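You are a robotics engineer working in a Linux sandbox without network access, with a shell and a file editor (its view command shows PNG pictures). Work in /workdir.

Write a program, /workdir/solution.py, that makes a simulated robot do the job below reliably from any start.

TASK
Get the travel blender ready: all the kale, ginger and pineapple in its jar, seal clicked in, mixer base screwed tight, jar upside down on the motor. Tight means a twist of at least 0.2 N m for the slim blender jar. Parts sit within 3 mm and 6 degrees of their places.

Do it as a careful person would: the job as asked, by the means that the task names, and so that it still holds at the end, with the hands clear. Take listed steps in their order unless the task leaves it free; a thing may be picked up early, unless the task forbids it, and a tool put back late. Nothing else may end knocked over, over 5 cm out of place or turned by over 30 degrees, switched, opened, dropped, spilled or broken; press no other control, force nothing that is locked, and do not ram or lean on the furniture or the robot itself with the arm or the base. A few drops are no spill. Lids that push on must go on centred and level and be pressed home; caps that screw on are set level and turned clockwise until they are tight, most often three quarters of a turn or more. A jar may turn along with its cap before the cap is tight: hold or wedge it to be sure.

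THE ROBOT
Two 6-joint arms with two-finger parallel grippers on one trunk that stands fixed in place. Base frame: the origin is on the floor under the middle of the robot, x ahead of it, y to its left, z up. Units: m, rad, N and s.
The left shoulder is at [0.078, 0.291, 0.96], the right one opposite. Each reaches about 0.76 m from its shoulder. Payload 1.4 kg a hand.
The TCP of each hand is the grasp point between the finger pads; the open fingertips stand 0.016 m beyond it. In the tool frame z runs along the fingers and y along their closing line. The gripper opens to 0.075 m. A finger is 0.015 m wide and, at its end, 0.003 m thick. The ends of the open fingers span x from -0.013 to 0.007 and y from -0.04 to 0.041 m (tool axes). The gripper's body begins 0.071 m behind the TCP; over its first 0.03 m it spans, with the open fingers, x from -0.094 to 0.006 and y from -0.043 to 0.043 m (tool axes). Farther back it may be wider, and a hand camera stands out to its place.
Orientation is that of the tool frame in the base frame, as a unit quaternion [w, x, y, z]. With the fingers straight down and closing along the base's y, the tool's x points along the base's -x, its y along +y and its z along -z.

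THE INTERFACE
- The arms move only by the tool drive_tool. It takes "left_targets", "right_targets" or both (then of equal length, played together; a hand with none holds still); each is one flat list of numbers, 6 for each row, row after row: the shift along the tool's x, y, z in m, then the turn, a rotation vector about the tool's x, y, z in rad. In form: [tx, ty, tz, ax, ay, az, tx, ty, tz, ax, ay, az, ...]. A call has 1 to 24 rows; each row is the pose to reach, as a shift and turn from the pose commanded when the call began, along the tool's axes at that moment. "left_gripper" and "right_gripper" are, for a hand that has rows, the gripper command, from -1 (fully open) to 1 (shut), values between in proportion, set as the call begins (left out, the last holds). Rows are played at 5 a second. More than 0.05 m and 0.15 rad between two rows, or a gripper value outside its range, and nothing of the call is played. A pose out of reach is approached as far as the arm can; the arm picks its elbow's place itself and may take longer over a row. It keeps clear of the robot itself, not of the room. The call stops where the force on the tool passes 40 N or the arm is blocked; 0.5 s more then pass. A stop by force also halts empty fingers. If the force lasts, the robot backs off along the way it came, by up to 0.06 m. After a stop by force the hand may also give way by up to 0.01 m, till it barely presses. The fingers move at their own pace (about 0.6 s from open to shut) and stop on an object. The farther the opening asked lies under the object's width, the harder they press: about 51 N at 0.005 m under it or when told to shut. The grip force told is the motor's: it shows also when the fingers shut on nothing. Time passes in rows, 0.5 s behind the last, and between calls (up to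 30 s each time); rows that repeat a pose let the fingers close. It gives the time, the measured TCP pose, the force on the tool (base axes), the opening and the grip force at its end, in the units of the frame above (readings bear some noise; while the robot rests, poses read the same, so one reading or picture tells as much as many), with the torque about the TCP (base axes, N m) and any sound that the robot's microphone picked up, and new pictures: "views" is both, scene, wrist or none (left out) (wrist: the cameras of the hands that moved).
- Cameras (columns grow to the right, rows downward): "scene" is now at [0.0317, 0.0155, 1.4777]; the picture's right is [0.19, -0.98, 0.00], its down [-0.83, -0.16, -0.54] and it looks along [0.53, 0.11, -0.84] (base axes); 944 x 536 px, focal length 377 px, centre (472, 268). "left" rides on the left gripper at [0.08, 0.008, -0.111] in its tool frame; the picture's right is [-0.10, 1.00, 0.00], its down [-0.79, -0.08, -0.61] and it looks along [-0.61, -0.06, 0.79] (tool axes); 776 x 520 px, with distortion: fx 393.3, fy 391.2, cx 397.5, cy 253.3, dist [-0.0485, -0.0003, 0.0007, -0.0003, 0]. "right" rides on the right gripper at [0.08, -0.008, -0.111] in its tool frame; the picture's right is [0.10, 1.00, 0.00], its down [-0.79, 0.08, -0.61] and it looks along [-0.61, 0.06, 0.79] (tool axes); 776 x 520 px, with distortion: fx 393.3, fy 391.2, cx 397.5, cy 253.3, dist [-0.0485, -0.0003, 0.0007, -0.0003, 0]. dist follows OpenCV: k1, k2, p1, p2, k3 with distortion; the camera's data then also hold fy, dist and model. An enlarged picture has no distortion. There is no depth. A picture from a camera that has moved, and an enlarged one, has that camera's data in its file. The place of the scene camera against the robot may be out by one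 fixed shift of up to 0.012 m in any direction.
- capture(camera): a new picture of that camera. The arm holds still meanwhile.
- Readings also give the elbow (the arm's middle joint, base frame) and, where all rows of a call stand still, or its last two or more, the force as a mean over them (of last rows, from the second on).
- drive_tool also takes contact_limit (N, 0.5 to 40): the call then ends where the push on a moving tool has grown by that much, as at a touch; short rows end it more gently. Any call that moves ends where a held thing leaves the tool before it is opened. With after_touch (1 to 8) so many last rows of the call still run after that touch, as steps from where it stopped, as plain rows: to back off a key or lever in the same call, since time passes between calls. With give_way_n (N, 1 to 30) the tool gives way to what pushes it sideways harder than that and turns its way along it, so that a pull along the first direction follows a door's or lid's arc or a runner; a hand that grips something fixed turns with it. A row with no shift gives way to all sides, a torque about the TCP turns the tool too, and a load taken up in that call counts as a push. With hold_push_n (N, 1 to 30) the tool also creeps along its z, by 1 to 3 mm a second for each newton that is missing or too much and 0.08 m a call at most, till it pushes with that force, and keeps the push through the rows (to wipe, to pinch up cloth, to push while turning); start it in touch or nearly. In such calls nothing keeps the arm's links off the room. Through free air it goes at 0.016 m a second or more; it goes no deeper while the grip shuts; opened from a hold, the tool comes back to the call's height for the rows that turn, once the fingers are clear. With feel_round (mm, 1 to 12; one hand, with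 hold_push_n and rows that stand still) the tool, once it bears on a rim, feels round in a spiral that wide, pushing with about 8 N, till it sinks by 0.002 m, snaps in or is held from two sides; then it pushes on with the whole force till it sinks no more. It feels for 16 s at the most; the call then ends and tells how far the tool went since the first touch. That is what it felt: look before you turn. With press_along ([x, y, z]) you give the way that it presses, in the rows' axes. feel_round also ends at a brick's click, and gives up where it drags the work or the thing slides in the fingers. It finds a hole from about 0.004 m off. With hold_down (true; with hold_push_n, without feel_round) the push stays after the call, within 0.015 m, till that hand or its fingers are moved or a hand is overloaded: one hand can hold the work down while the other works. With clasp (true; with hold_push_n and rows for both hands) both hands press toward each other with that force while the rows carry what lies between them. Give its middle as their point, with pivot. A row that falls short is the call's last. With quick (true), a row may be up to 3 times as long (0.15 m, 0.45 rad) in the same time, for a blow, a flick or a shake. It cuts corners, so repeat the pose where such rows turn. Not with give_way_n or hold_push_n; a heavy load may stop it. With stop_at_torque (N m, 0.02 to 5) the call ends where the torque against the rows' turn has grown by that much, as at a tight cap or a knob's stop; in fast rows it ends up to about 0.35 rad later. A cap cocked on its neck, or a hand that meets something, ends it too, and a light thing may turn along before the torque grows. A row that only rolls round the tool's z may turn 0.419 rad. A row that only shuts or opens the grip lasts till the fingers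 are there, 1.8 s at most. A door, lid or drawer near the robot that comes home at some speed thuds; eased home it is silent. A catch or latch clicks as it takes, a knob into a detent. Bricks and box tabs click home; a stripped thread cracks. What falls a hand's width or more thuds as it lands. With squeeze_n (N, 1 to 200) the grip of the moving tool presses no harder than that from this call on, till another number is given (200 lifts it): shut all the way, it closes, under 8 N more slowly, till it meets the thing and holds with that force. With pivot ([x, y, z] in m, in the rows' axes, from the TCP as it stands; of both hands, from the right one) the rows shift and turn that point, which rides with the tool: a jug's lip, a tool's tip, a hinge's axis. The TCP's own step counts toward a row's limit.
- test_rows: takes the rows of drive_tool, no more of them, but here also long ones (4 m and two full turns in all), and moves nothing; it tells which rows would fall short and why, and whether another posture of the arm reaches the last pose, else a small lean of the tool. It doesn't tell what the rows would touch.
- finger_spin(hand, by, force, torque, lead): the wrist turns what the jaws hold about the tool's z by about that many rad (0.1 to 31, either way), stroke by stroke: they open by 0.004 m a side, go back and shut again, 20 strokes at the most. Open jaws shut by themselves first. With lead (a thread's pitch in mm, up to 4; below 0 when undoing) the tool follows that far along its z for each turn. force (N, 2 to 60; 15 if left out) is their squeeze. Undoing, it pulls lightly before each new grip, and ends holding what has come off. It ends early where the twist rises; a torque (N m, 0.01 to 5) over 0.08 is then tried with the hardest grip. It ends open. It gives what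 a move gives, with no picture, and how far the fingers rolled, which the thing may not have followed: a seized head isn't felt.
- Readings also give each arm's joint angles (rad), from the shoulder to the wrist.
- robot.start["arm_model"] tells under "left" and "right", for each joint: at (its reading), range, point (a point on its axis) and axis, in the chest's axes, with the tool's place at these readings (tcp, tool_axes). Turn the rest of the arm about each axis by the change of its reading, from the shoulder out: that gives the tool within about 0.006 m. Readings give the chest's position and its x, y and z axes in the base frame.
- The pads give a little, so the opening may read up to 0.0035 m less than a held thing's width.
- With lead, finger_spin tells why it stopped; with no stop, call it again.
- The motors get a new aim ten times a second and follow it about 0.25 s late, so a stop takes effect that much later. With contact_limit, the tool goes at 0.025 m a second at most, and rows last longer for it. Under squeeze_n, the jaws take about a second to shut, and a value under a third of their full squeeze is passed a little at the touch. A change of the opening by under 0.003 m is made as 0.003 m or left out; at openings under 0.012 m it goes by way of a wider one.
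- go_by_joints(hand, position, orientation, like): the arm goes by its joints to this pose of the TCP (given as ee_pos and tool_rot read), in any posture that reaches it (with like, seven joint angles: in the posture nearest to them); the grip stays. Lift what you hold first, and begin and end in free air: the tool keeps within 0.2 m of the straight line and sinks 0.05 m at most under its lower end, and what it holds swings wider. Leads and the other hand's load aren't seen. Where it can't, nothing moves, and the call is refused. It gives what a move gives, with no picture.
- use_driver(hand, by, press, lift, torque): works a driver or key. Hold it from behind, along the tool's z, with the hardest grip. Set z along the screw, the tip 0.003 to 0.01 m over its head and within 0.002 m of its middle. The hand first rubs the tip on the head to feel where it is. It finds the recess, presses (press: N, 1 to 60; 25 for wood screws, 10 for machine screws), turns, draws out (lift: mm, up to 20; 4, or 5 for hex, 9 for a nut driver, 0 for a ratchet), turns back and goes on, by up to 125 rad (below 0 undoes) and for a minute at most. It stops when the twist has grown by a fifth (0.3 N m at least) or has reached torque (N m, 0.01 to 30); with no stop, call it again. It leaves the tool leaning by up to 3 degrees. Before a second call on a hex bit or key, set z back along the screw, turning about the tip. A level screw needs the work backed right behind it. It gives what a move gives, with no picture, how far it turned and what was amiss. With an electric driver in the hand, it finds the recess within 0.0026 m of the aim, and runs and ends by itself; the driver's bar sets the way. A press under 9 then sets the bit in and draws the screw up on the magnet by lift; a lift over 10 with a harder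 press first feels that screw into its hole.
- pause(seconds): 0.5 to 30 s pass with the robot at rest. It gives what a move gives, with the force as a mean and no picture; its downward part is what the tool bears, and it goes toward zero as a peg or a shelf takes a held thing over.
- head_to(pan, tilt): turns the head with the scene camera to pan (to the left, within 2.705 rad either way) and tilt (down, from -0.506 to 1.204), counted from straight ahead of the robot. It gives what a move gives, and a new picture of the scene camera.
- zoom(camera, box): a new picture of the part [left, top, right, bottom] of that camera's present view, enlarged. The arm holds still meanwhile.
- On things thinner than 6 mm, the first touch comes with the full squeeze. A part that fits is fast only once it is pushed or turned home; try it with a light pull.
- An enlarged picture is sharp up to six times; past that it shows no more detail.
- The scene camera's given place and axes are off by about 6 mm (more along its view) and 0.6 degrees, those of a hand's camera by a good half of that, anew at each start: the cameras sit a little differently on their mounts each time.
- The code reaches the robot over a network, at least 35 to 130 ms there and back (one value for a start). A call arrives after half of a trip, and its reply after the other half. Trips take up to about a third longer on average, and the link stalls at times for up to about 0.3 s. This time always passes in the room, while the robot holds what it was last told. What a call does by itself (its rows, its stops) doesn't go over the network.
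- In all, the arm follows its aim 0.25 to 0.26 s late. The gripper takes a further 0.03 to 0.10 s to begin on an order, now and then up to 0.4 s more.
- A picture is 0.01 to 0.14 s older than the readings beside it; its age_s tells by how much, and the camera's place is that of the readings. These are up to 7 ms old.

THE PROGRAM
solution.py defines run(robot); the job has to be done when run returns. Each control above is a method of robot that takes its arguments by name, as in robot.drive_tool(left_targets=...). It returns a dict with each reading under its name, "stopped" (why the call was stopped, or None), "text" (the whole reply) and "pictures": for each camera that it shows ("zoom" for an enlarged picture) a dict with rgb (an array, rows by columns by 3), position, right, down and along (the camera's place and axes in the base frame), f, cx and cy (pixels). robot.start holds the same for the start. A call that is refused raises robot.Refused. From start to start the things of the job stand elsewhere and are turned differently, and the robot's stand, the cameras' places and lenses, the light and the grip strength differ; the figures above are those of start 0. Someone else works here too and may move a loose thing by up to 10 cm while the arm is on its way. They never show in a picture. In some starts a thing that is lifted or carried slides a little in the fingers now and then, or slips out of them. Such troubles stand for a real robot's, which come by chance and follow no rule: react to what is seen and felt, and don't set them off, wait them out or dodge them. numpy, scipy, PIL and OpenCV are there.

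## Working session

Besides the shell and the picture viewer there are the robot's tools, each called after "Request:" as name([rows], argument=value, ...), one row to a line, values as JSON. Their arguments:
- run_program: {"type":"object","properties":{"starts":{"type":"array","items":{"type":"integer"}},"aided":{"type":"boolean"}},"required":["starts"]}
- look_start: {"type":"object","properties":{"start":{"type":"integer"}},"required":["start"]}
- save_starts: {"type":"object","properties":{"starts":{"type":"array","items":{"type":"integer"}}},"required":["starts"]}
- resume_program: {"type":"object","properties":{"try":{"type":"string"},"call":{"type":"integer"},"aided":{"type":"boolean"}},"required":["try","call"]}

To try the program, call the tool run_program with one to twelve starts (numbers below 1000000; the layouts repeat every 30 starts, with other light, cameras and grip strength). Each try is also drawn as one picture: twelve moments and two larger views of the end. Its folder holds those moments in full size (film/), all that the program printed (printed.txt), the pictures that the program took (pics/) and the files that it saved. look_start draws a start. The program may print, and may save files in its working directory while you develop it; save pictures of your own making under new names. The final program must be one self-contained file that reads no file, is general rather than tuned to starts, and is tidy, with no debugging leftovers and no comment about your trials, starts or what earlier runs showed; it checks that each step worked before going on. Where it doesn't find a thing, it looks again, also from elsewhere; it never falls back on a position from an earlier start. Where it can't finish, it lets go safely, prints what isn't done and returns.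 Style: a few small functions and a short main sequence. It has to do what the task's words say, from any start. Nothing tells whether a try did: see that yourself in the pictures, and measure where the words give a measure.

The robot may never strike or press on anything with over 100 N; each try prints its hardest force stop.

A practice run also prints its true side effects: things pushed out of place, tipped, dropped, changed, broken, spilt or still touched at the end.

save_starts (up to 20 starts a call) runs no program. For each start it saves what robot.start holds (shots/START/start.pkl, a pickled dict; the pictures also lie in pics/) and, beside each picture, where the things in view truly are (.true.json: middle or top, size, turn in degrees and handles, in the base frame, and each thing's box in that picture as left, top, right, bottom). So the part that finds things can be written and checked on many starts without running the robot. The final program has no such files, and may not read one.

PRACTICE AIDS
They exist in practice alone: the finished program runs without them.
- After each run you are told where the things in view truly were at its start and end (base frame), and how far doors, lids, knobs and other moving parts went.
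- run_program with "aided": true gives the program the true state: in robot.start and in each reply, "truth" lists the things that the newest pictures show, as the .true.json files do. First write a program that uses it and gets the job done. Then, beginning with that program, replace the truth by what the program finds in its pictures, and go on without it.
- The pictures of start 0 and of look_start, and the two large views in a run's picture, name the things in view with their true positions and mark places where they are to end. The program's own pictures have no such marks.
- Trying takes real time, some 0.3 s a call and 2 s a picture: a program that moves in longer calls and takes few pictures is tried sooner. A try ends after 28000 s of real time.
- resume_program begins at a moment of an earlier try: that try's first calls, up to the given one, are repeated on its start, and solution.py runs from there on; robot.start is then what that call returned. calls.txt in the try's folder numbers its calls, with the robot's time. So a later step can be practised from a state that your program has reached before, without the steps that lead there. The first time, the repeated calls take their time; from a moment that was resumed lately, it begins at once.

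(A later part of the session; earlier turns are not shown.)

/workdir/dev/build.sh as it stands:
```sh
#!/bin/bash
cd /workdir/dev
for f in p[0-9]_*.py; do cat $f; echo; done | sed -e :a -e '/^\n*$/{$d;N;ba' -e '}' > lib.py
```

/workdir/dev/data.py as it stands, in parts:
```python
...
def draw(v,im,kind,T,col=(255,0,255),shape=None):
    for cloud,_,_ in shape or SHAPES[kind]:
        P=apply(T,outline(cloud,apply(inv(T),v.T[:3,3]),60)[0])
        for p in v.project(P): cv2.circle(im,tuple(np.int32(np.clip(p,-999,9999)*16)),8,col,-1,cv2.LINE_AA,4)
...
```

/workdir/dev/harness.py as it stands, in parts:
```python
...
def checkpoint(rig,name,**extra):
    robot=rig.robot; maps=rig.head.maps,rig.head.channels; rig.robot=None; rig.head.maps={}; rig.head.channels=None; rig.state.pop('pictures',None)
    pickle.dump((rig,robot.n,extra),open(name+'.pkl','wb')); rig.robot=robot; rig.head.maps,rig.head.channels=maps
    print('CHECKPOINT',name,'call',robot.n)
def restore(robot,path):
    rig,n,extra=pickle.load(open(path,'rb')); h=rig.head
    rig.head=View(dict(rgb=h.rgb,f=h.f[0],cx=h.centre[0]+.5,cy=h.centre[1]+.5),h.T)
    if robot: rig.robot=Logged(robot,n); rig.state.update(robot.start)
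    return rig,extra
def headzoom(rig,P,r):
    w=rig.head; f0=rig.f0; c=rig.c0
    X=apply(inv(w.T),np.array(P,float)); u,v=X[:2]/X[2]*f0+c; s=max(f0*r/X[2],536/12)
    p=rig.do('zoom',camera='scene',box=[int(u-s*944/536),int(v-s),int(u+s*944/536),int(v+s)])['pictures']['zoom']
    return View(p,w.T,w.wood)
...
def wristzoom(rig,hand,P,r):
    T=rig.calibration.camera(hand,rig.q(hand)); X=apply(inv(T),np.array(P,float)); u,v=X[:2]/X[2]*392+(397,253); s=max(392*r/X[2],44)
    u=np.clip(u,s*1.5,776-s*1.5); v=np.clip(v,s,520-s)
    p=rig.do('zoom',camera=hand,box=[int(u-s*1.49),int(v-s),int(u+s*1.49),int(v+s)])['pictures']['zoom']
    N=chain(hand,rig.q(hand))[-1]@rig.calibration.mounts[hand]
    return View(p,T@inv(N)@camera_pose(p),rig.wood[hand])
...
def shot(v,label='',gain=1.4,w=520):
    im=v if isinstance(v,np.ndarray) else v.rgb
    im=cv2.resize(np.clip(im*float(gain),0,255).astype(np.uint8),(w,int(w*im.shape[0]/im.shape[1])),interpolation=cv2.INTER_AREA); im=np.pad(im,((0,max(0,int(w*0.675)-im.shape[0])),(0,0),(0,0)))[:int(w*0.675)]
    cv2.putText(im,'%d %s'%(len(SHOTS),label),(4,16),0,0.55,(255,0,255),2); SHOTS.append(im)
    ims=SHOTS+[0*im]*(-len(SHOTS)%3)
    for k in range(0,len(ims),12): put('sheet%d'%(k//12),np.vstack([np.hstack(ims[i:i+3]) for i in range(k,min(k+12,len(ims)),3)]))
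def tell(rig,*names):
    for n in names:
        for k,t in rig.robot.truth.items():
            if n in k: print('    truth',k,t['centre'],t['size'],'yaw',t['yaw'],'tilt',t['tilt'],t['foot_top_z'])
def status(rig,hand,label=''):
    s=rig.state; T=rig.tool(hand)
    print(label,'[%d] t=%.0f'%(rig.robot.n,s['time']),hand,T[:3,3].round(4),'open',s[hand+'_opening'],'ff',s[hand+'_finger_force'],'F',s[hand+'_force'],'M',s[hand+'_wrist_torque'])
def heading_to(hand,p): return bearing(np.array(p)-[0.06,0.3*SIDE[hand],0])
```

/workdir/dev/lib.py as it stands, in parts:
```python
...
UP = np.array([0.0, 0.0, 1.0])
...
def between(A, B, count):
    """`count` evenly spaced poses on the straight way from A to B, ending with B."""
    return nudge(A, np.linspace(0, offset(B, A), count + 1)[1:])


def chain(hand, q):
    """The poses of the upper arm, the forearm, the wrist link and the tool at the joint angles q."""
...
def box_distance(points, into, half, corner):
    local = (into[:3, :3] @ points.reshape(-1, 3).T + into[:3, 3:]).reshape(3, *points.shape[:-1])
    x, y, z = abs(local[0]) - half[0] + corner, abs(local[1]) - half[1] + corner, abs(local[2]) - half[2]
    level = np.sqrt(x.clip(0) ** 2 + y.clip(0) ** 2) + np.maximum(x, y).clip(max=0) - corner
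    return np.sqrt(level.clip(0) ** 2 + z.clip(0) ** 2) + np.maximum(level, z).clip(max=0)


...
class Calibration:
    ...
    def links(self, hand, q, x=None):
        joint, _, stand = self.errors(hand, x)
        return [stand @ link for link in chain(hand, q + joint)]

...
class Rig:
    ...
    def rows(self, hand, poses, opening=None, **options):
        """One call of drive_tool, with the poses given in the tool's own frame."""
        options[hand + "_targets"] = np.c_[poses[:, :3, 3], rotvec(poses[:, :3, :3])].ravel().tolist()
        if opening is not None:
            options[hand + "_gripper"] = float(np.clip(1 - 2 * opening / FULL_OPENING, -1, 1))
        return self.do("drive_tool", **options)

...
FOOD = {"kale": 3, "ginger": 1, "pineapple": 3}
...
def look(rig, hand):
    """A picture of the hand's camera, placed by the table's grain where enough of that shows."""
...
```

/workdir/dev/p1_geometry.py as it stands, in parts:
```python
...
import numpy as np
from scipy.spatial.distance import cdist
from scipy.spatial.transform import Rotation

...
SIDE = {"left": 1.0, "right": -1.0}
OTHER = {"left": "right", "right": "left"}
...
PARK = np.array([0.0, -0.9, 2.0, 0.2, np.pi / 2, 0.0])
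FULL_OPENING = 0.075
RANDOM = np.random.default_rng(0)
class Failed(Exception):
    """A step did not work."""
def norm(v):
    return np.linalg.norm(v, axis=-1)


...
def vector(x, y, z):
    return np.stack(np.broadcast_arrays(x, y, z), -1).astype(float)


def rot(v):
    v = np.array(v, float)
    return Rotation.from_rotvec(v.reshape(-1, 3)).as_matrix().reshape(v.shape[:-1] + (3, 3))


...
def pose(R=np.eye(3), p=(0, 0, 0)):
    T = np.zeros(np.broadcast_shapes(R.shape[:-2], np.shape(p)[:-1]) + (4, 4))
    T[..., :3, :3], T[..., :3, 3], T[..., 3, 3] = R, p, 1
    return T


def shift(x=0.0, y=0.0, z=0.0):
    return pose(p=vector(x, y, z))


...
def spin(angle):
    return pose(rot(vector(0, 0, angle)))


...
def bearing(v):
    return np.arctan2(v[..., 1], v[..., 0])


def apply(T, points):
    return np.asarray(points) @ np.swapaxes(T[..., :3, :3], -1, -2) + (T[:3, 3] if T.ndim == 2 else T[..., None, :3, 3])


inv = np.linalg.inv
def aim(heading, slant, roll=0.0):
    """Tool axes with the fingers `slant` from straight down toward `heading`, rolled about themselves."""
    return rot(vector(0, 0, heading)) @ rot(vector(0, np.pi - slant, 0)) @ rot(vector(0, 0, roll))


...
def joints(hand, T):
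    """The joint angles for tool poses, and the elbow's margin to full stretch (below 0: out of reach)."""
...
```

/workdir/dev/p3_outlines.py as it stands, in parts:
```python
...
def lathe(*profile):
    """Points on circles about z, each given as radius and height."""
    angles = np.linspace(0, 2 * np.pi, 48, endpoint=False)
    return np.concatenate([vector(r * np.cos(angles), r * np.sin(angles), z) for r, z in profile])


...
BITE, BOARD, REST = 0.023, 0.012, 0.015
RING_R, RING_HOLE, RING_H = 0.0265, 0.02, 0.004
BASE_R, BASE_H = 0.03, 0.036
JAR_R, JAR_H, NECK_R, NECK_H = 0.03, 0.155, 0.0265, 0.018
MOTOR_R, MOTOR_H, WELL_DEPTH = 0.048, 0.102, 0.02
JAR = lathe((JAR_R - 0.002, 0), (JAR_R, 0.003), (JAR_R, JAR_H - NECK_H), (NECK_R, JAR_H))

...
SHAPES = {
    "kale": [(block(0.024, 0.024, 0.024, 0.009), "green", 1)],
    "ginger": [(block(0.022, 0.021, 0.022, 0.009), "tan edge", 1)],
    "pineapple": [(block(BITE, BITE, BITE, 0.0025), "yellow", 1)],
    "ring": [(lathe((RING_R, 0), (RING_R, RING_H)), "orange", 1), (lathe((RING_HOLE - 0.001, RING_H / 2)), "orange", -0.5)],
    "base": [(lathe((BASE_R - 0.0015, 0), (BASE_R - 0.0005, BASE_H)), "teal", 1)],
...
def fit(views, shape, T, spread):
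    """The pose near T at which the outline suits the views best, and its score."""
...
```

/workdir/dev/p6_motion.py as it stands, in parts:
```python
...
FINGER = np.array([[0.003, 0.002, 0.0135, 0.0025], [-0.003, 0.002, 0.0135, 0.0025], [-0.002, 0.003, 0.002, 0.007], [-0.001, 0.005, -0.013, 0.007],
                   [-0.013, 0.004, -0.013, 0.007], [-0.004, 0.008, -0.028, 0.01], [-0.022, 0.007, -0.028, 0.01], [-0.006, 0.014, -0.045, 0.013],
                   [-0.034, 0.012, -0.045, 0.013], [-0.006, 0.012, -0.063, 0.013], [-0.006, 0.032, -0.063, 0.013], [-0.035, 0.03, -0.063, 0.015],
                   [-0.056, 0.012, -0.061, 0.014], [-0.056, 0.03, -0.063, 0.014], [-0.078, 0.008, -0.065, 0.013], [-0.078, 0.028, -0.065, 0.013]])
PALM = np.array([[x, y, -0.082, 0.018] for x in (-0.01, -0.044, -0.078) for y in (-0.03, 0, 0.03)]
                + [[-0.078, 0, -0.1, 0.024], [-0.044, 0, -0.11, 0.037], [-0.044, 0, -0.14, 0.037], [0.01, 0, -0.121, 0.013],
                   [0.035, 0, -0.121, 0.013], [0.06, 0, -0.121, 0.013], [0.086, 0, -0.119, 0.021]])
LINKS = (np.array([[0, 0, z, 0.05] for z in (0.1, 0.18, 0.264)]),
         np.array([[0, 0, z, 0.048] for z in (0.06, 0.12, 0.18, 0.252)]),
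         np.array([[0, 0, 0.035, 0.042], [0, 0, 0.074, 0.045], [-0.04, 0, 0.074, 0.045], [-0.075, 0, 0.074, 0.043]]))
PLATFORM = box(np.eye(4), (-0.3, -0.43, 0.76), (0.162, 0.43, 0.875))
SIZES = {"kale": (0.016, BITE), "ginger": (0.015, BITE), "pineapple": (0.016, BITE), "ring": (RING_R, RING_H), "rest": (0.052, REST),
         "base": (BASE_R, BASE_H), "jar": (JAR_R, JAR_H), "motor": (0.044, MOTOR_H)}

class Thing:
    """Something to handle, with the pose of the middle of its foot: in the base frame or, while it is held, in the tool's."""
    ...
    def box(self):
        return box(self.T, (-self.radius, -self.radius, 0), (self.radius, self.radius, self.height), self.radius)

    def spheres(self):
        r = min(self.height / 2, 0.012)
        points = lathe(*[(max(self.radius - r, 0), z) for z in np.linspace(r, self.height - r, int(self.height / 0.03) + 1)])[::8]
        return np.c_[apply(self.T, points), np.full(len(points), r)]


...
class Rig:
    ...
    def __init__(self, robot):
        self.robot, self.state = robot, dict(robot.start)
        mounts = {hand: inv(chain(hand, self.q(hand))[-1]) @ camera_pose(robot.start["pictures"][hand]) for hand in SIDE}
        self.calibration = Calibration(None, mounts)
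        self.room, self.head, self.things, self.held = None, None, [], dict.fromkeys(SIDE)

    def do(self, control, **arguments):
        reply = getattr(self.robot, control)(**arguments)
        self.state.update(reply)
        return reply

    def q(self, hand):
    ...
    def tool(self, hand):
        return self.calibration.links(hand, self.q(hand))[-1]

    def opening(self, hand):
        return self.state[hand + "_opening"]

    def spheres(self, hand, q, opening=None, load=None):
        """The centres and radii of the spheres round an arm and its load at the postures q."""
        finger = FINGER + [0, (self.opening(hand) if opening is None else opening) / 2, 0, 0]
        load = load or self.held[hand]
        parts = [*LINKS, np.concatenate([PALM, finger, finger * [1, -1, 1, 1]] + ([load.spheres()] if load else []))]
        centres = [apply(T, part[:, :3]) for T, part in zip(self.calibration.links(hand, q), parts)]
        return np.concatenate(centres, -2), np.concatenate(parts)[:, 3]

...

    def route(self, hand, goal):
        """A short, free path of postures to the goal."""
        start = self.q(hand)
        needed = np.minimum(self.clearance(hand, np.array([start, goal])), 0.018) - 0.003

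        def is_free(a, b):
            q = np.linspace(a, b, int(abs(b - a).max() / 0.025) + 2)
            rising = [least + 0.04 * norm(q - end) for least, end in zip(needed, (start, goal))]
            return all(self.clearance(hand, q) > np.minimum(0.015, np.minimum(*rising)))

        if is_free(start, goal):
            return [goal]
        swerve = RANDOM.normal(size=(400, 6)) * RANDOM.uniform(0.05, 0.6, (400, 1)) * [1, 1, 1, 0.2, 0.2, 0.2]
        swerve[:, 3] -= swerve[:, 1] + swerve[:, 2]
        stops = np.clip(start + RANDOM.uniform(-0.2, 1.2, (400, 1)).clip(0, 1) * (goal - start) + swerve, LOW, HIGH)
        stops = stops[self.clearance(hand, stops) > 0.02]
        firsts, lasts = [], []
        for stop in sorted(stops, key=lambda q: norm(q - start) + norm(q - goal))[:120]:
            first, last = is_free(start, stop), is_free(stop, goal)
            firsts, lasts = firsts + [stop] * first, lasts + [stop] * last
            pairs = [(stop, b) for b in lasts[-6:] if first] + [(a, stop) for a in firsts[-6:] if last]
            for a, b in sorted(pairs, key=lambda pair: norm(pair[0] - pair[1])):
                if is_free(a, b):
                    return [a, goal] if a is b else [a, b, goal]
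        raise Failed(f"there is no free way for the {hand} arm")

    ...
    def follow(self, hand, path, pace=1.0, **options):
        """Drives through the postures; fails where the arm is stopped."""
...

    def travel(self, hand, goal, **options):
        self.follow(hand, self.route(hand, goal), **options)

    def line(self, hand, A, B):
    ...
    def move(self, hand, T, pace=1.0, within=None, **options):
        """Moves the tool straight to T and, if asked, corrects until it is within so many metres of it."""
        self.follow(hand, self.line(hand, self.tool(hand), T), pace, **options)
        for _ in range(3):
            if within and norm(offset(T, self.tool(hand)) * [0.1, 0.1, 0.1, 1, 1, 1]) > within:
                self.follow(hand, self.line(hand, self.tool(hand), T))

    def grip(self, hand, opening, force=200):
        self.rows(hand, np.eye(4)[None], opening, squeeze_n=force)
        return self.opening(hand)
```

```bash
cd /workdir/dev; python3 - <<'E'
s=open('p6_motion.py').read()
a=s.index("    def spheres(self, hand, q, opening=None, load=None):"); b=s.index("    def route(self")
s=s[:a]+'''    def spheres(self, hand, q, opening=None, ignore=()):
        """The centres and radii of the spheres round an arm and its load at the postures q."""
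        finger = FINGER + [0, (self.opening(hand) if opening is None else opening) / 2, 0, 0]
        load = [self.held[hand].spheres()] if self.held[hand] not in (None, *ignore) else []
        parts = [*LINKS, np.concatenate([PALM, finger, finger * [1, -1, 1, 1], *load])]
        centres = [apply(T, part[:, :3]) for T, part in zip(self.calibration.links(hand, q), parts)]
        return np.concatenate(centres, -2), np.concatenate(parts)[:, 3]

    def gaps(self, hand, q, opening=None, ignore=(), other=None):
        """How far each sphere keeps from everything, with the other arm where it is or at `other`; and the radii."""
        points, radii = self.spheres(hand, q, opening, ignore)
        boxes = [self.room.table, self.room.board, PLATFORM, *self.room.boxes] + [t.box() for t in self.things if t not in ignore]
        others, sizes = self.spheres(OTHER[hand], self.q(OTHER[hand]) if other is None else other, None, ignore)
        squares = norm(points)[..., None] ** 2 + norm(others)[..., None, :] ** 2 - 2 * points @ np.swapaxes(others, -1, -2)
        return np.min([box_distance(points, *b) for b in boxes] + [(np.sqrt(abs(squares)) - sizes).min(-1)], 0) - radii, radii

    def clearance(self, hand, q):
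        return self.gaps(hand, q)[0].min(-1)

    def comfort(self, hand, poses, opening=None, ignore=(), other=PARK):
        """How well the tool can be at all the poses in each column: 1 at best, below 0 not at all."""
        q, margin = self.calibration.joints(hand, np.array(poses))
        score, other = margin.min(0) / 0.2, np.broadcast_to(other, q.shape[1:])
        tried = RANDOM.permutation(np.nonzero(score > min(0.5, score.max() - 0.2))[0])[:400]
        score[np.setdiff1d(np.arange(len(score)), tried)] = -9
        for stage in q:
            gaps, radii = self.gaps(hand, stage[tried], opening, ignore, other[tried])
            score[tried] = np.minimum(score[tried], (gaps / np.minimum(0.7 * radii, 0.02)).min(-1))
        return np.minimum(score, 1)

'''+s[b:]
s=s.replace('''    def travel(self, hand, goal, **options):
        self.follow(hand, self.route(hand, goal), **options)
''','''    def travel(self, hand, goal, opening=None):
        """Moves on a free path to a posture or a pose of the tool."""
        if opening is not None and abs(opening - self.opening(hand)) > 0.003:
            self.grip(hand, opening)
        self.follow(hand, self.route(hand, goal if goal.ndim == 1 else self.calibration.joints(hand, goal)[0]))
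''')
s=s.replace("        self.state.update(reply)\n","        self.state.update(reply)\n        self.heard += str(reply.get(\"heard\", \"\"))\n")
s=s.replace("self.room, self.head, self.things, self.held = None, None, [], dict.fromkeys(SIDE)","self.room, self.head, self.things, self.held, self.heard = None, None, [], dict.fromkeys(SIDE), \"\"")
s=s.replace('''"motor": (0.044, MOTOR_H)}''','''"motor": (0.044, MOTOR_H), "blender": (JAR_R, BLENDER_H)}''')
open('p6_motion.py','w').write(s)
s=open('p1_geometry.py').read()
s=s.replace("from scipy.spatial.distance import cdist\n","")
open('p1_geometry.py','w').write(s)
s=open('p3_outlines.py').read()
s=s.replace("RING_R, RING_HOLE, RING_H = 0.0265, 0.02, 0.004","RING_R, RING_HOLE, RING_H = 0.0266, 0.0209, 0.004")
s=s.replace("BASE_R, BASE_H = 0.03, 0.036","BASE_R, BASE_H, BASE_FLOOR = 0.03, 0.036, 0.018")
s=s.replace("JAR = lathe(","BLENDER_H = JAR_H + BASE_FLOOR + RING_H\nJAR = lathe(")
open('p3_outlines.py','w').write(s)
s=open('harness.py').read()
s=s.replace("    if robot: rig.robot","    rig.heard=getattr(rig,'heard','')\n    if robot: rig.robot")
open('harness.py','w').write(s)
E
cat > p8_handling.py <<'E'
# ---------------------------------------------------------------- taking, setting down and handing over

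FLIP = pose(rot([np.pi, 0, 0]))
BACK = shift(z=-0.06)
# For each thing: the height of the grasp, that point along the fingers, the range of slants, the opening before, the squeeze, the width.
GRIPS = {"ring": (0.0, 0.0165, (0.1, 0.98), 0.019, 12, 0.005), "base": (0.02, 0.006, (0.0, 0.9), FULL_OPENING, 30, 0.059),
         "jar": (0.113, 0.006, (0.7, 1.6), FULL_OPENING, 40, 0.059), "blender": (BLENDER_H - 0.02, 0.002, (0.0, 1.2), FULL_OPENING, 45, 0.059),
         **dict.fromkeys(FOOD, (BITE / 2, 0.009, (0.1, 0.9), 0.045, 4.5, 0.022))}


def best(scores, what):
    if scores.max() <= 0:
        raise Failed(f"there is no room to {what}")
    return np.unravel_index(scores.argmax(), scores.shape)


def headings(hand, at, count, spread=1.8):
    return bearing(at - [0.06, 0.3 * SIDE[hand], 0]) + spread * RANDOM.uniform(-1, 1, count) ** 3


def grasps(hand, kind, T, count=2000, slants=None):
    """Poses of the tool round an upright thing, with the closing line level."""
    height, depth, usual = GRIPS[kind][:3]
    heading, slant, side = headings(hand, T[:3, 3], count), RANDOM.uniform(*slants or usual, count), 0.0
    if kind in FOOD:
        heading -= ((heading - bearing(T[:3, 0]) + np.pi / 4) % (np.pi / 2) - np.pi / 4) * (0.85 if kind == "pineapple" else 0.5)
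    if kind == "ring":
        height, side = 0.005 * np.sin(slant), RANDOM.choice([-0.5, 0.5], count) * (RING_R + RING_HOLE)
    return pose(aim(heading, slant), T[:3, 3] + vector(0, 0, height)) @ shift(y=side, z=-depth)


def close_on(rig, hand, thing, T):
    """Goes the last of the way to the grasp T and shuts the fingers on the thing, which lies in the base frame."""
    *_, squeeze, width = GRIPS[thing.kind]
    rig.move(hand, T @ shift(z=-0.006), 0.6, within=0.002)
    rig.move(hand, T, 0.4, within=0.001)
    grasped = inv(rig.tool(hand)) @ thing.T
    if abs(rig.grip(hand, 0, squeeze) - width) > min(0.007, width / 2):
        raise Failed(f"the fingers did not close on the {thing.kind}")
    grasped[1, 3] = (inv(T) @ thing.T)[1, 3]
    rig.held[hand], thing.T = thing, grasped


def let_go(rig, hand, way=BACK):
    """Opens the fingers and draws them back."""
    thing, rig.held[hand] = rig.held[hand], None
    rig.grip(hand, GRIPS[thing.kind][3])
    rig.move(hand, rig.tool(hand) @ way, 0.6)


def hand_over(rig, giver, grasp):
    """The other hand takes the held thing, with a grasp given in the thing's frame and free to turn about its axis."""
    taker, thing, count = OTHER[giver], rig.held[giver], 20000
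    at = RANDOM.uniform([0.27, -0.12, 0.84], [0.48, 0.12, 1.05], (count, 3))
    takes = pose(aim(-SIDE[taker] * RANDOM.uniform(0.3, 2.0, count), *RANDOM.uniform([0.2, -1.7], [1.8, 1.7], (count, 2)).T), at)
    turns = spin(RANDOM.uniform(-np.pi, np.pi, count))
    gives = takes @ inv(thing.T @ turns @ grasp)
    (q, margin), (_, reach) = rig.calibration.joints(giver, gives), rig.calibration.joints(taker, takes)
    likely = np.argsort(-np.minimum(margin, reach))[:400]
    takes, gives, turns, q = takes[likely], gives[likely], turns[likely], q[likely]
    scores = np.minimum(rig.comfort(giver, [gives, gives @ BACK], FULL_OPENING),
                        rig.comfort(taker, [takes, takes @ BACK], FULL_OPENING, [thing], q))
    k = best(scores - (takes[:, 2, 3] - 0.84) - 0.3 * abs(np.sum(takes[:, :3, 1] * gives[:, :3, 1], 1)), f"hand the {thing.kind} over")
    print("hand over", scores[k], takes[k][:3, 2:].T, gives[k][:3, 2:].T, q[k], rig.calibration.joints(taker, takes[k]))
    rig.travel(giver, gives[k])
    rig.travel(taker, takes[k] @ BACK, FULL_OPENING)
    taken = Thing(thing.kind, rig.tool(giver) @ thing.T)
    close_on(rig, taker, taken, taken.T @ turns[k] @ grasp)
    let_go(rig, giver)
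E
./build.sh; cat > ../solution.py <<'E'
import sys; sys.path.insert(0,'/workdir/dev')
from harness import *
def pick(rig,h,t,**k):
    G=grasps(h,t.kind,t.T,**k); sc=rig.comfort(h,[G,G@BACK,shift(z=0.04)@G],GRIPS[t.kind][3],[t]); i=best(sc,'x'); G=G[i]; print(t.kind,sc[i],G[:3,2])
    rig.travel(h,G@BACK,GRIPS[t.kind][3]); v=look(rig,h); s,T=fit([v],SHAPES[t.kind],t.T,[0,0,0,.002,.002,0]); print(s,T[:3,3]-t.at); G=shift(*T[:3,3]-t.at)@G; t.T=T
    close_on(rig,h,t,G); rig.things.remove(t); status(rig,h,'picked'); rig.move(h,shift(z=0.04)@G,0.6)
def run(robot):
    rig,_=restore(robot,'/workdir/runs/023_start62/pressed.pkl')
    base,jar=thing(rig,'base'),thing(rig,'jar'); rig.things.remove(thing(rig,'ring'))
    rig.travel('left',PARK)
    pick(rig,'right',base)
    t=time.process_time(); hand_over(rig,'right',shift(z=0.008)); print(time.process_time()-t); status(rig,'left')
    P=(rig.tool('left')@rig.held['left'].T)[:3,3]; shot(wristzoom(rig,'left',P,0.05)); shot(wristzoom(rig,'right',P,0.05)); shot(headzoom(rig,P,0.15)); tell(rig,'mixer'); print(rig.held['left'].T,P)
    rig.travel('left',PARK)
    pick(rig,'right',jar,slants=(1.45,1.6)); P=apply(rig.tool('right')@rig.held['right'].T,[0,0,0.1]); shot(headzoom(rig,P,0.15)); shot(look(rig,'right')); tell(rig,'jar')
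    checkpoint(rig,'both')
E
```

```text
(no output)
```

Request:
resume_program(try="023_start62", call=103, aided=true)

```text
start 62: the program ran to its end; ended at 212 s after 38 calls; force stops 0; side effects: tb base is still touched; tb jar is still touched; picture: runs/024_start62/film.png
truly, at the start (base frame, m): small mixer base middle [0.399, 0.115, 0.758], turned 58.0 degrees; pineapple cube middle [0.462, 0.303, 0.752], turned -144.0 degrees; pineapple cube middle [0.395, -0.006, 0.752], turned 71.0 degrees; pineapple cube middle [0.634, 0.114, 0.752], turned 177.0 degrees; ginger nub middle [0.555, -0.002, 0.751], turned 91.0 degrees; kale wad middle [0.264, 0.431, 0.752], turned -174.0 degrees; kale wad middle [0.272, 0.086, 0.752], turned 51.0 degrees; kale wad middle [0.376, 0.338, 0.752], turned -30.0 degrees; seal ring middle [0.532, -0.086, 0.757], turned -38.0 degrees; slim blender jar middle [0.597, 0.055, 0.817], turned 122.0 degrees; small chopping board middle [0.304, 0.255, 0.746], turned -45.0 degrees; travel blender motor middle [0.513, 0.173, 0.791], turned -45.0 degrees; drying rest middle [0.532, -0.086, 0.747], turned -38.0 degrees
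truly, at the end (base frame, m): small mixer base middle [0.318, 0.297, 1.3], turned 90.0 degrees; pineapple cube middle [0.462, 0.303, 0.752], turned -144.0 degrees; pineapple cube middle [0.395, -0.006, 0.752], turned 71.0 degrees; pineapple cube middle [0.634, 0.114, 0.752], turned 177.0 degrees; ginger nub middle [0.555, -0.002, 0.751], turned 91.0 degrees; kale wad middle [0.264, 0.431, 0.752], turned -174.0 degrees; kale wad middle [0.272, 0.086, 0.752], turned 51.0 degrees; kale wad middle [0.376, 0.338, 0.752], turned -30.0 degrees; seal ring middle [0.32, 0.297, 1.3], turned 64.0 degrees; slim blender jar middle [0.596, 0.053, 0.853], turned 122.0 degrees; travel blender motor middle [0.513, 0.173, 0.791], turned -45.0 degrees; drying rest middle [0.533, -0.086, 0.747], turned -38.0 degrees; leaflet middle [0.706, 0.366, 0.873], turned -31.0 degrees; small chopping board middle [0.304, 0.255, 0.746], turned -45.0 degrees
base 1.0 [ 0.3929  0.4818 -0.7833]
0.9289855 [ 0.0016 -0.0012  0.    ]
picked [113] t=175 right [0.3867 0.1161 0.7629] open 0.0592 ff 30.6 F [-1.8, -2.5, 0.3] M [0.02, 0.01, -0.02]
hand over 1.0 [[ 0.1475 -0.9878 -0.0501]
 [ 0.4258 -0.0736  0.869 ]] [[ 0.3614  0.8637 -0.3514]
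 [ 0.4256 -0.0901  0.8704]] [ 0.1472  0.6102  2.3013 -0.7108  0.6711  1.6238] (array([ 0.5283,  0.8465,  1.9831, -1.2298,  0.6872,  0.6462]), np.float64(0.30622452865625127))
0.2481779070000001
 [126] t=195 left [ 0.4254 -0.0698  0.8697] open 0.0589 ff 30.5 F [-1.3, 0.6, 0.1] M [-0.01, -0.06, 0.02]
    truth small mixer base [0.434, -0.082, 0.871] [0.06, 0.06, 0.036] yaw 9.0 tilt 93 [0.83, 0.913]
[[ 0.5303 -0.8477  0.0096  0.0004]
 [ 0.8478  0.5303 -0.0016 -0.    ]
 [-0.0037  0.009   1.     -0.0079]
 [ 0.      0.      0.      1.    ]] [ 0.4239 -0.062   0.8698]
jar 1.0 [ 0.8251  0.5589 -0.0826]
0.15285854 [0.0046 0.0016 0.    ]
picked [138] t=210 right [0.5885 0.054  0.8523] open 0.0592 ff 35.6 F [0.1, -0.1, 1.0] M [-0.03, 0.0, -0.03]
    truth slim blender jar [0.596, 0.053, 0.853] [0.06, 0.06, 0.155] yaw 122.0 tilt 179 [0.775, 0.931]
CHECKPOINT both call 141
```

View /workdir/runs/024_start62/sheet0.png

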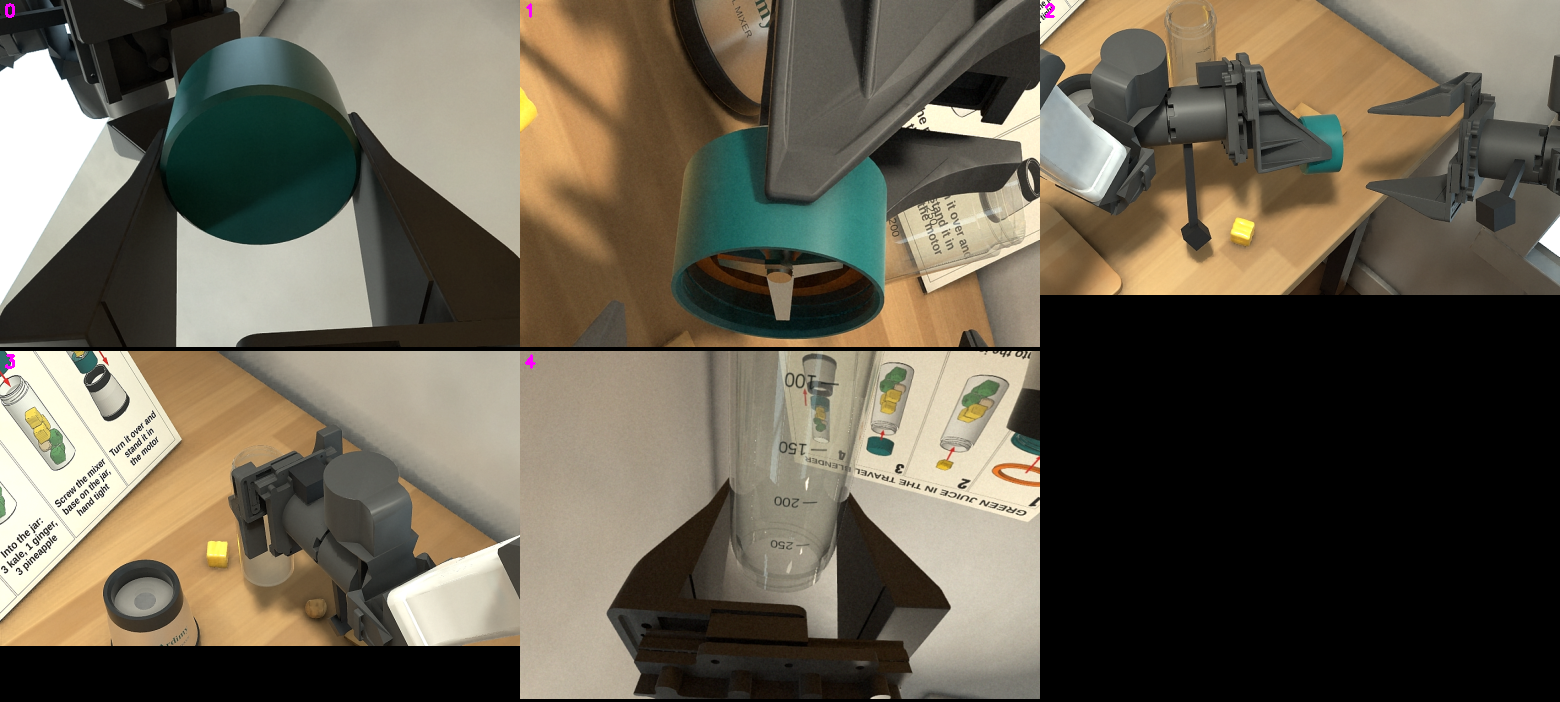

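```bash
cd /workdir; cat > solution.py <<'E'
import sys; sys.path.insert(0,'/workdir/dev')
from harness import *
def run(robot):
    rig,_=restore(robot,'/workdir/runs/024_start62/both.pkl')
    H,S='right','left'; jar,cap=rig.held[H],rig.held[S]; n=20000
    jar.T=shift(*rig.tool(H)[:3,:3].T@[-0.0046,-0.0016,0]*[1,0,1])@jar.T
    J=shift(*RANDOM.uniform([0.25,-0.15,0.765],[0.48,0.15,0.82],(n,3)).T)@spin(RANDOM.uniform(-np.pi,np.pi,n))
    hold=J@inv(jar.T); seat=shift(z=BLENDER_H)@FLIP@inv(cap.T)
    first=J@spin(RANDOM.uniform(-np.pi,np.pi,n))@seat
    stroke=np.array([first@spin(a) for a in np.linspace(0,1.8,5)]+[first@shift(z=-0.04)])
    q,m=rig.calibration.joints(H,hold); m=np.minimum(m,rig.calibration.joints(S,stroke)[1].min(0)); k=np.argsort(-m)[:400]
    sc=np.minimum(rig.comfort(H,[hold[k]]),rig.comfort(S,stroke[:,k],0.07,[cap,jar],q[k])); i=sc.argmax(); k=k[i]; print(np.sort(sc)[-10:],J[k][:3,3],hold[k][:3,2],q[k],rig.calibration.joints(S,stroke[:,k]))
    rig.travel(H,hold[k]); rig.move(H,hold[k],within=0.002); rig.travel(S,first[k]@shift(z=-0.045)); rig.move(S,first[k]@shift(z=-0.04),within=0.001)
    Jt=rig.tool(H)@jar.T; P=apply(Jt,[0,0,JAR_H]); vs=[wristzoom(rig,S,P,0.045),wristzoom(rig,H,P+0.01*UP,0.05),headzoom(rig,P,0.06)]
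    import data
    for v in vs:
        im=v.rgb.copy(); data.draw(v,im,'jar',Jt); data.draw(v,im,'base',rig.tool(S)@cap.T); shot(im,w=776)
    tell(rig,'jar','mixer'); print(apply(Jt,[0,0,JAR_H/2]),apply(rig.tool(S)@cap.T,[0,0,0.018]))
    pickle.dump((vs,Jt,rig.tool(S)@cap.T),open('vs.pkl','wb'))
    checkpoint(rig,'station',first=first[k])
E
```

```text
(no output)
```

Request:
resume_program(try="024_start62", call=141, aided=true)

```text
start 62: the program ran to its end; ended at 223 s after 8 calls; force stops 0; side effects: tb base is still touched; tb jar is still touched; picture: runs/025_start62/film.png
truly, at the start (base frame, m): small mixer base middle [0.399, 0.115, 0.758], turned 58.0 degrees; pineapple cube middle [0.462, 0.303, 0.752], turned -144.0 degrees; pineapple cube middle [0.395, -0.006, 0.752], turned 71.0 degrees; pineapple cube middle [0.634, 0.114, 0.752], turned 177.0 degrees; ginger nub middle [0.555, -0.002, 0.751], turned 91.0 degrees; kale wad middle [0.264, 0.431, 0.752], turned -174.0 degrees; kale wad middle [0.272, 0.086, 0.752], turned 51.0 degrees; kale wad middle [0.376, 0.338, 0.752], turned -30.0 degrees; seal ring middle [0.532, -0.086, 0.757], turned -38.0 degrees; slim blender jar middle [0.597, 0.055, 0.817], turned 122.0 degrees; small chopping board middle [0.304, 0.255, 0.746], turned -45.0 degrees; travel blender motor middle [0.513, 0.173, 0.791], turned -45.0 degrees; drying rest middle [0.532, -0.086, 0.747], turned -38.0 degrees
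truly, at the end (base frame, m): small mixer base middle [0.358, 0.14, 0.978], turned 157.0 degrees; pineapple cube middle [0.462, 0.303, 0.752], turned -144.0 degrees; pineapple cube middle [0.395, -0.006, 0.752], turned 71.0 degrees; ginger nub middle [0.555, -0.002, 0.751], turned 91.0 degrees; kale wad middle [0.264, 0.431, 0.752], turned -174.0 degrees; kale wad middle [0.272, 0.086, 0.752], turned 51.0 degrees; kale wad middle [0.376, 0.338, 0.752], turned -30.0 degrees; seal ring middle [0.358, 0.14, 0.976], turned -130.0 degrees; slim blender jar middle [0.359, 0.139, 0.853], turned 114.0 degrees; small chopping board middle [0.304, 0.255, 0.746], turned -45.0 degrees; travel blender motor middle [0.513, 0.173, 0.791], turned -45.0 degrees; drying rest middle [0.533, -0.086, 0.747], turned -38.0 degrees; leaflet middle [0.706, 0.366, 0.873], turned -31.0 degrees; ginger shot pack middle [0.209, 0.513, 0.758], turned 43.0 degrees
[0.3306 0.3389 0.3418 0.3636 0.3882 0.41   0.45   0.5095 0.5225 0.5389] [0.3521 0.1389 0.7772] [ 0.8925  0.4413 -0.0933] [ 1.1965  0.6545  2.1138 -1.0759  2.333   0.0913] (array([[0.3917, 0.194 , 1.7244, 1.1838, 1.596 , 1.7294],
       [0.3948, 0.2686, 1.632 , 1.2015, 1.596 , 1.2824],
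       [0.4211, 0.3358, 1.5441, 1.2223, 1.5959, 0.8587],
       [0.4634, 0.3839, 1.4785, 1.2399, 1.5957, 0.4511],
       [0.5143, 0.4047, 1.4496, 1.2481, 1.5954, 0.052 ],
       [0.3921, 0.1885, 1.5721, 1.3416, 1.596 , 1.7297]]), array([0.3296, 0.3345, 0.3137, 0.2961, 0.2879, 0.1944]))
    truth slim blender jar [0.359, 0.139, 0.853] [0.06, 0.06, 0.155] yaw 114.0 tilt 179 [0.775, 0.931]
    truth small mixer base [0.358, 0.14, 0.978] [0.06, 0.06, 0.036] yaw 157.0 tilt 179 [0.96, 0.997]
[0.353 0.138 0.855] [0.352 0.139 0.976]
CHECKPOINT station call 149
```

View /workdir/runs/025_start62/sheet0.png

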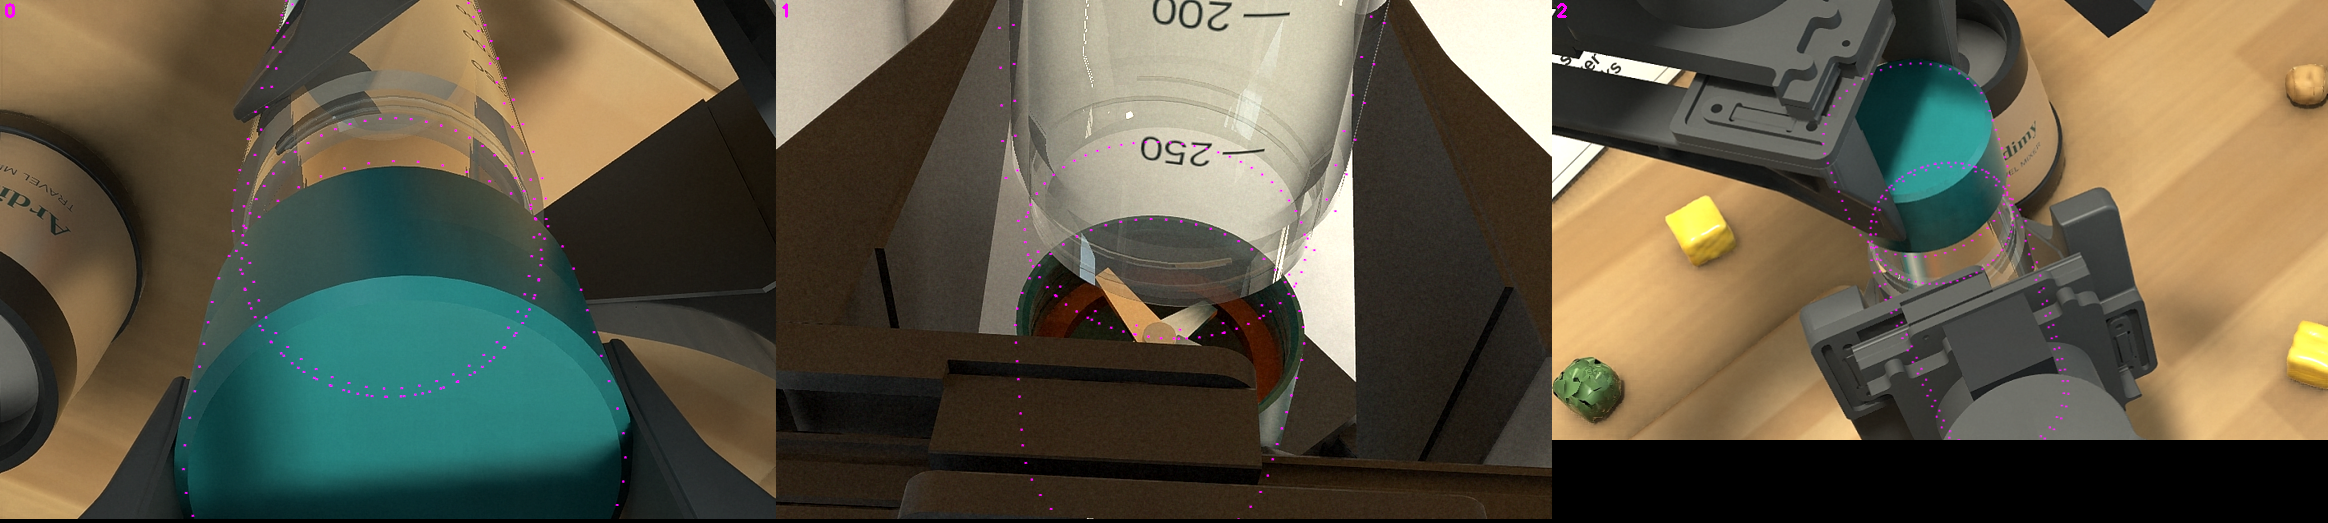

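```bash
cd /workdir; cat > solution.py <<'E'
import sys; sys.path.insert(0,'/workdir/dev')
from harness import *
def run(robot):
    rig,x=restore(robot,'/workdir/runs/025_start62/station.pkl'); first=x['first']
    H,S='right','left'; jar,cap=rig.held[H],rig.held[S]
    def rep(l):
        C=inv(rig.tool(H)@jar.T)@rig.tool(S)@cap.T; t=rig.robot.truth; a,b=t['small mixer base'],t['slim blender jar']
        print(l,'rel',(C[:3,3]-[0,0,BLENDER_H])*1000,'ang %.2f'%bearing(C[:3,0]),'F',rig.state[S+'_force'],'M',rig.state[S+'_wrist_torque'],'MH',rig.state[H+'_wrist_torque'][2],'| true',np.subtract(a['centre'],b['centre'])*1000,a['yaw'],b['yaw'],a['tilt'],b['tilt'])
    P=apply(rig.tool(H)@jar.T,[0,0,JAR_H])
    rig.move(S,first@shift(z=-0.018),0.5,0.0007); wristzoom(rig,S,P,0.045); rep('above')
    rig.rows(S,np.tile(np.eye(4),(16,1,1)),hold_push_n=4,views='wrist'); rep('on')
    shot(wristzoom(rig,H,P,0.05))
    checkpoint(rig,'on',first=first)
    for stroke in range(4):
        T0=rig.tool(S)
        for k in range(6):
            T=rig.tool(S); G=T0@spin(0.3*(k+1)); G[2,3]=T[2,3]
            q=rig.calibration.joints(S,between(T,G,4))[0]
            r=rig.rows(S,inv(chain(S,rig.q(S))[-1])@chain(S,q)[-1],hold_push_n=4,stop_at_torque=0.5,views='wrist'); rep('%d.%d'%(stroke,k))
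            if r['stopped'] or abs(rig.state[S+'_wrist_torque'][2])>0.45: break
        shot(wristzoom(rig,H,P,0.05))
        if r['stopped'] or abs(rig.state[S+'_wrist_torque'][2])>0.45: break
        rig.grip(S,0.07); G=T0.copy(); G[2,3]=rig.tool(S)[2,3]; rig.move(S,G,1,0.001); rig.grip(S,0,30); rep('regrip')
    checkpoint(rig,'tight')
E
```

```text
(no output)
```

Request:
resume_program(try="025_start62", call=149, aided=true)

```text
start 62: the program ran to its end; ended at 254 s after 25 calls; force stops 0; side effects: tb base is still touched; tb jar is still touched; picture: runs/026_start62/film.png
truly, at the start (base frame, m): small mixer base middle [0.399, 0.115, 0.758], turned 58.0 degrees; pineapple cube middle [0.462, 0.303, 0.752], turned -144.0 degrees; pineapple cube middle [0.395, -0.006, 0.752], turned 71.0 degrees; pineapple cube middle [0.634, 0.114, 0.752], turned 177.0 degrees; ginger nub middle [0.555, -0.002, 0.751], turned 91.0 degrees; kale wad middle [0.264, 0.431, 0.752], turned -174.0 degrees; kale wad middle [0.272, 0.086, 0.752], turned 51.0 degrees; kale wad middle [0.376, 0.338, 0.752], turned -30.0 degrees; seal ring middle [0.532, -0.086, 0.757], turned -38.0 degrees; slim blender jar middle [0.597, 0.055, 0.817], turned 122.0 degrees; small chopping board middle [0.304, 0.255, 0.746], turned -45.0 degrees; travel blender motor middle [0.513, 0.173, 0.791], turned -45.0 degrees; drying rest middle [0.532, -0.086, 0.747], turned -38.0 degrees
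truly, at the end (base frame, m): small mixer base middle [0.37, 0.124, 0.921], turned 70.0 degrees; pineapple cube middle [0.462, 0.303, 0.752], turned -144.0 degrees; pineapple cube middle [0.395, -0.006, 0.752], turned 71.0 degrees; pineapple cube middle [0.634, 0.114, 0.752], turned 177.0 degrees; ginger nub middle [0.555, -0.002, 0.751], turned 91.0 degrees; kale wad middle [0.264, 0.431, 0.752], turned -174.0 degrees; kale wad middle [0.376, 0.338, 0.752], turned -30.0 degrees; seal ring middle [0.37, 0.124, 0.918], turned 143.0 degrees; slim blender jar middle [0.363, 0.111, 0.837], turned 111.0 degrees; travel blender motor middle [0.513, 0.173, 0.791], turned -45.0 degrees; small chopping board middle [0.304, 0.255, 0.746], turned -45.0 degrees; drying rest middle [0.533, -0.086, 0.747], turned -38.0 degrees; leaflet middle [0.706, 0.366, 0.873], turned -31.0 degrees
above rel [-0.7906  0.1411 17.5008] ang -2.74 F [0.9, -0.7, 0.0] M [-0.03, -0.03, -0.01] MH -0.02 | true [ -1.   0. 103.] 157.0 114.0 179 179
on rel [ 0.045   0.9053 -0.3269] ang -2.74 F [0.5, -0.3, 2.2] M [-0.12, 0.18, -0.01] MH 0.05 | true [-2.  1. 86.] 157.0 114.0 179 179
CHECKPOINT on call 156
0.0 rel [ 0.2733  0.2817 -0.8856] ang -3.03 F [-1.5, 0.3, -0.8] M [0.05, -0.05, 0.04] MH -0.05 | true [-1.  2. 85.] 141.0 114.0 179 179
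0.1 rel [ 0.1116 -0.1438 -1.9564] ang 2.94 F [-1.9, 0.5, 1.0] M [-0.12, -0.11, 0.02] MH -0.09 | true [ 0.  2. 85.] 123.0 114.0 178 178
0.2 rel [ 0.0513  0.6264 -2.1308] ang 2.64 F [-3.3, 0.8, 0.9] M [-0.16, -0.26, 0.08] MH -0.04 | true [ 1.  2. 85.] 106.0 114.0 178 178
0.3 rel [-0.3566  1.1019 -2.1775] ang 2.34 F [-1.4, 0.4, 2.6] M [-0.32, -0.03, 0.11] MH -0.01 | true [ 2.  2. 85.] 89.0 114.0 178 178
0.4 rel [-0.9008  2.4011 -1.8823] ang 2.04 F [2.0, -1.0, 6.0] M [-0.38, 0.13, 0.07] MH -0.1 | true [ 2.  2. 85.] 72.0 114.0 179 179
0.5 rel [-0.8351  2.1681 -2.3819] ang 1.73 F [-2.9, 0.6, 4.0] M [-0.56, 0.0, 0.08] MH -0.04 | true [ 2.  1. 85.] 54.0 114.0 179 179
regrip rel [ -7.4473 -18.9891  -1.0675] ang -2.74 F [5.2, -0.7, 1.4] M [0.08, 0.06, -0.02] MH -0.04 | true [-4.  5. 85.] 121.0 114.0 175 175
1.0 rel [-11.6757 -18.1289  -2.5965] ang -3.03 F [0.1, 0.9, 2.3] M [0.19, 0.05, 0.05] MH -0.06 | true [-3.  8. 84.] 104.0 114.0 174 174
1.1 rel [-14.9667 -15.5308  -3.1082] ang 2.96 F [-1.3, 1.5, 1.2] M [0.22, 0.08, 0.09] MH -0.05 | true [-4.  9. 84.] 86.0 113.0 174 174
1.2 rel [-13.1436 -10.8473  -3.6604] ang 2.72 F [0.4, 2.9, 3.5] M [0.04, 0.15, 0.34] MH -0.23 | true [ 5. 13. 84.] 72.0 112.0 171 171
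  [173] drive_tool {'hold_push_n': 4, 'stop_at_torque': 0.5, 'views': 'wrist'} -> stopped in row 3 (left hand): the torque grew by the amount asked; the commanded pose is now the measured one stopped in row 3 (left hand): the torque grew by the amount asked; the commanded pose is now the measured one
1.3 rel [-13.8932  -9.0232  -0.9055] ang 2.73 F [3.6, -0.7, -0.8] M [-0.12, 0.05, 0.06] MH -0.08 | true [ 7. 13. 84.] 70.0 111.0 170 170
CHECKPOINT tight call 174
```

```bash
cd /workdir; cat runs/026_start62/printed.txt | cut -c1-220
```

```text
above rel [-0.7906  0.1411 17.5008] ang -2.74 F [0.9, -0.7, 0.0] M [-0.03, -0.03, -0.01] MH -0.02 | true [ -1.   0. 103.] 157.0 114.0 179 179
on rel [ 0.045   0.9053 -0.3269] ang -2.74 F [0.5, -0.3, 2.2] M [-0.12, 0.18, -0.01] MH 0.05 | true [-2.  1. 86.] 157.0 114.0 179 179
CHECKPOINT on call 156
0.0 rel [ 0.2733  0.2817 -0.8856] ang -3.03 F [-1.5, 0.3, -0.8] M [0.05, -0.05, 0.04] MH -0.05 | true [-1.  2. 85.] 141.0 114.0 179 179
0.1 rel [ 0.1116 -0.1438 -1.9564] ang 2.94 F [-1.9, 0.5, 1.0] M [-0.12, -0.11, 0.02] MH -0.09 | true [ 0.  2. 85.] 123.0 114.0 178 178
0.2 rel [ 0.0513  0.6264 -2.1308] ang 2.64 F [-3.3, 0.8, 0.9] M [-0.16, -0.26, 0.08] MH -0.04 | true [ 1.  2. 85.] 106.0 114.0 178 178
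0.3 rel [-0.3566  1.1019 -2.1775] ang 2.34 F [-1.4, 0.4, 2.6] M [-0.32, -0.03, 0.11] MH -0.01 | true [ 2.  2. 85.] 89.0 114.0 178 178
0.4 rel [-0.9008  2.4011 -1.8823] ang 2.04 F [2.0, -1.0, 6.0] M [-0.38, 0.13, 0.07] MH -0.1 | true [ 2.  2. 85.] 72.0 114.0 179 179
0.5 rel [-0.8351  2.1681 -2.3819] ang 1.73 F [-2.9, 0.6, 4.0] M [-0.56, 0.0, 0.08] MH -0.04 | true [ 2.  1. 85.] 54.0 114.0 179 179
regrip rel [ -7.4473 -18.9891  -1.0675] ang -2.74 F [5.2, -0.7, 1.4] M [0.08, 0.06, -0.02] MH -0.04 | true [-4.  5. 85.] 121.0 114.0 175 175
1.0 rel [-11.6757 -18.1289  -2.5965] ang -3.03 F [0.1, 0.9, 2.3] M [0.19, 0.05, 0.05] MH -0.06 | true [-3.  8. 84.] 104.0 114.0 174 174
1.1 rel [-14.9667 -15.5308  -3.1082] ang 2.96 F [-1.3, 1.5, 1.2] M [0.22, 0.08, 0.09] MH -0.05 | true [-4.  9. 84.] 86.0 113.0 174 174
1.2 rel [-13.1436 -10.8473  -3.6604] ang 2.72 F [0.4, 2.9, 3.5] M [0.04, 0.15, 0.34] MH -0.23 | true [ 5. 13. 84.] 72.0 112.0 171 171
  [173] drive_tool {'hold_push_n': 4, 'stop_at_torque': 0.5, 'views': 'wrist'} -> stopped in row 3 (left hand): the torque grew by the amount asked; the commanded pose is now the measured one stopped in row 3 (left hand)
1.3 rel [-13.8932  -9.0232  -0.9055] ang 2.73 F [3.6, -0.7, -0.8] M [-0.12, 0.05, 0.06] MH -0.08 | true [ 7. 13. 84.] 70.0 111.0 170 170
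CHECKPOINT tight call 174
```

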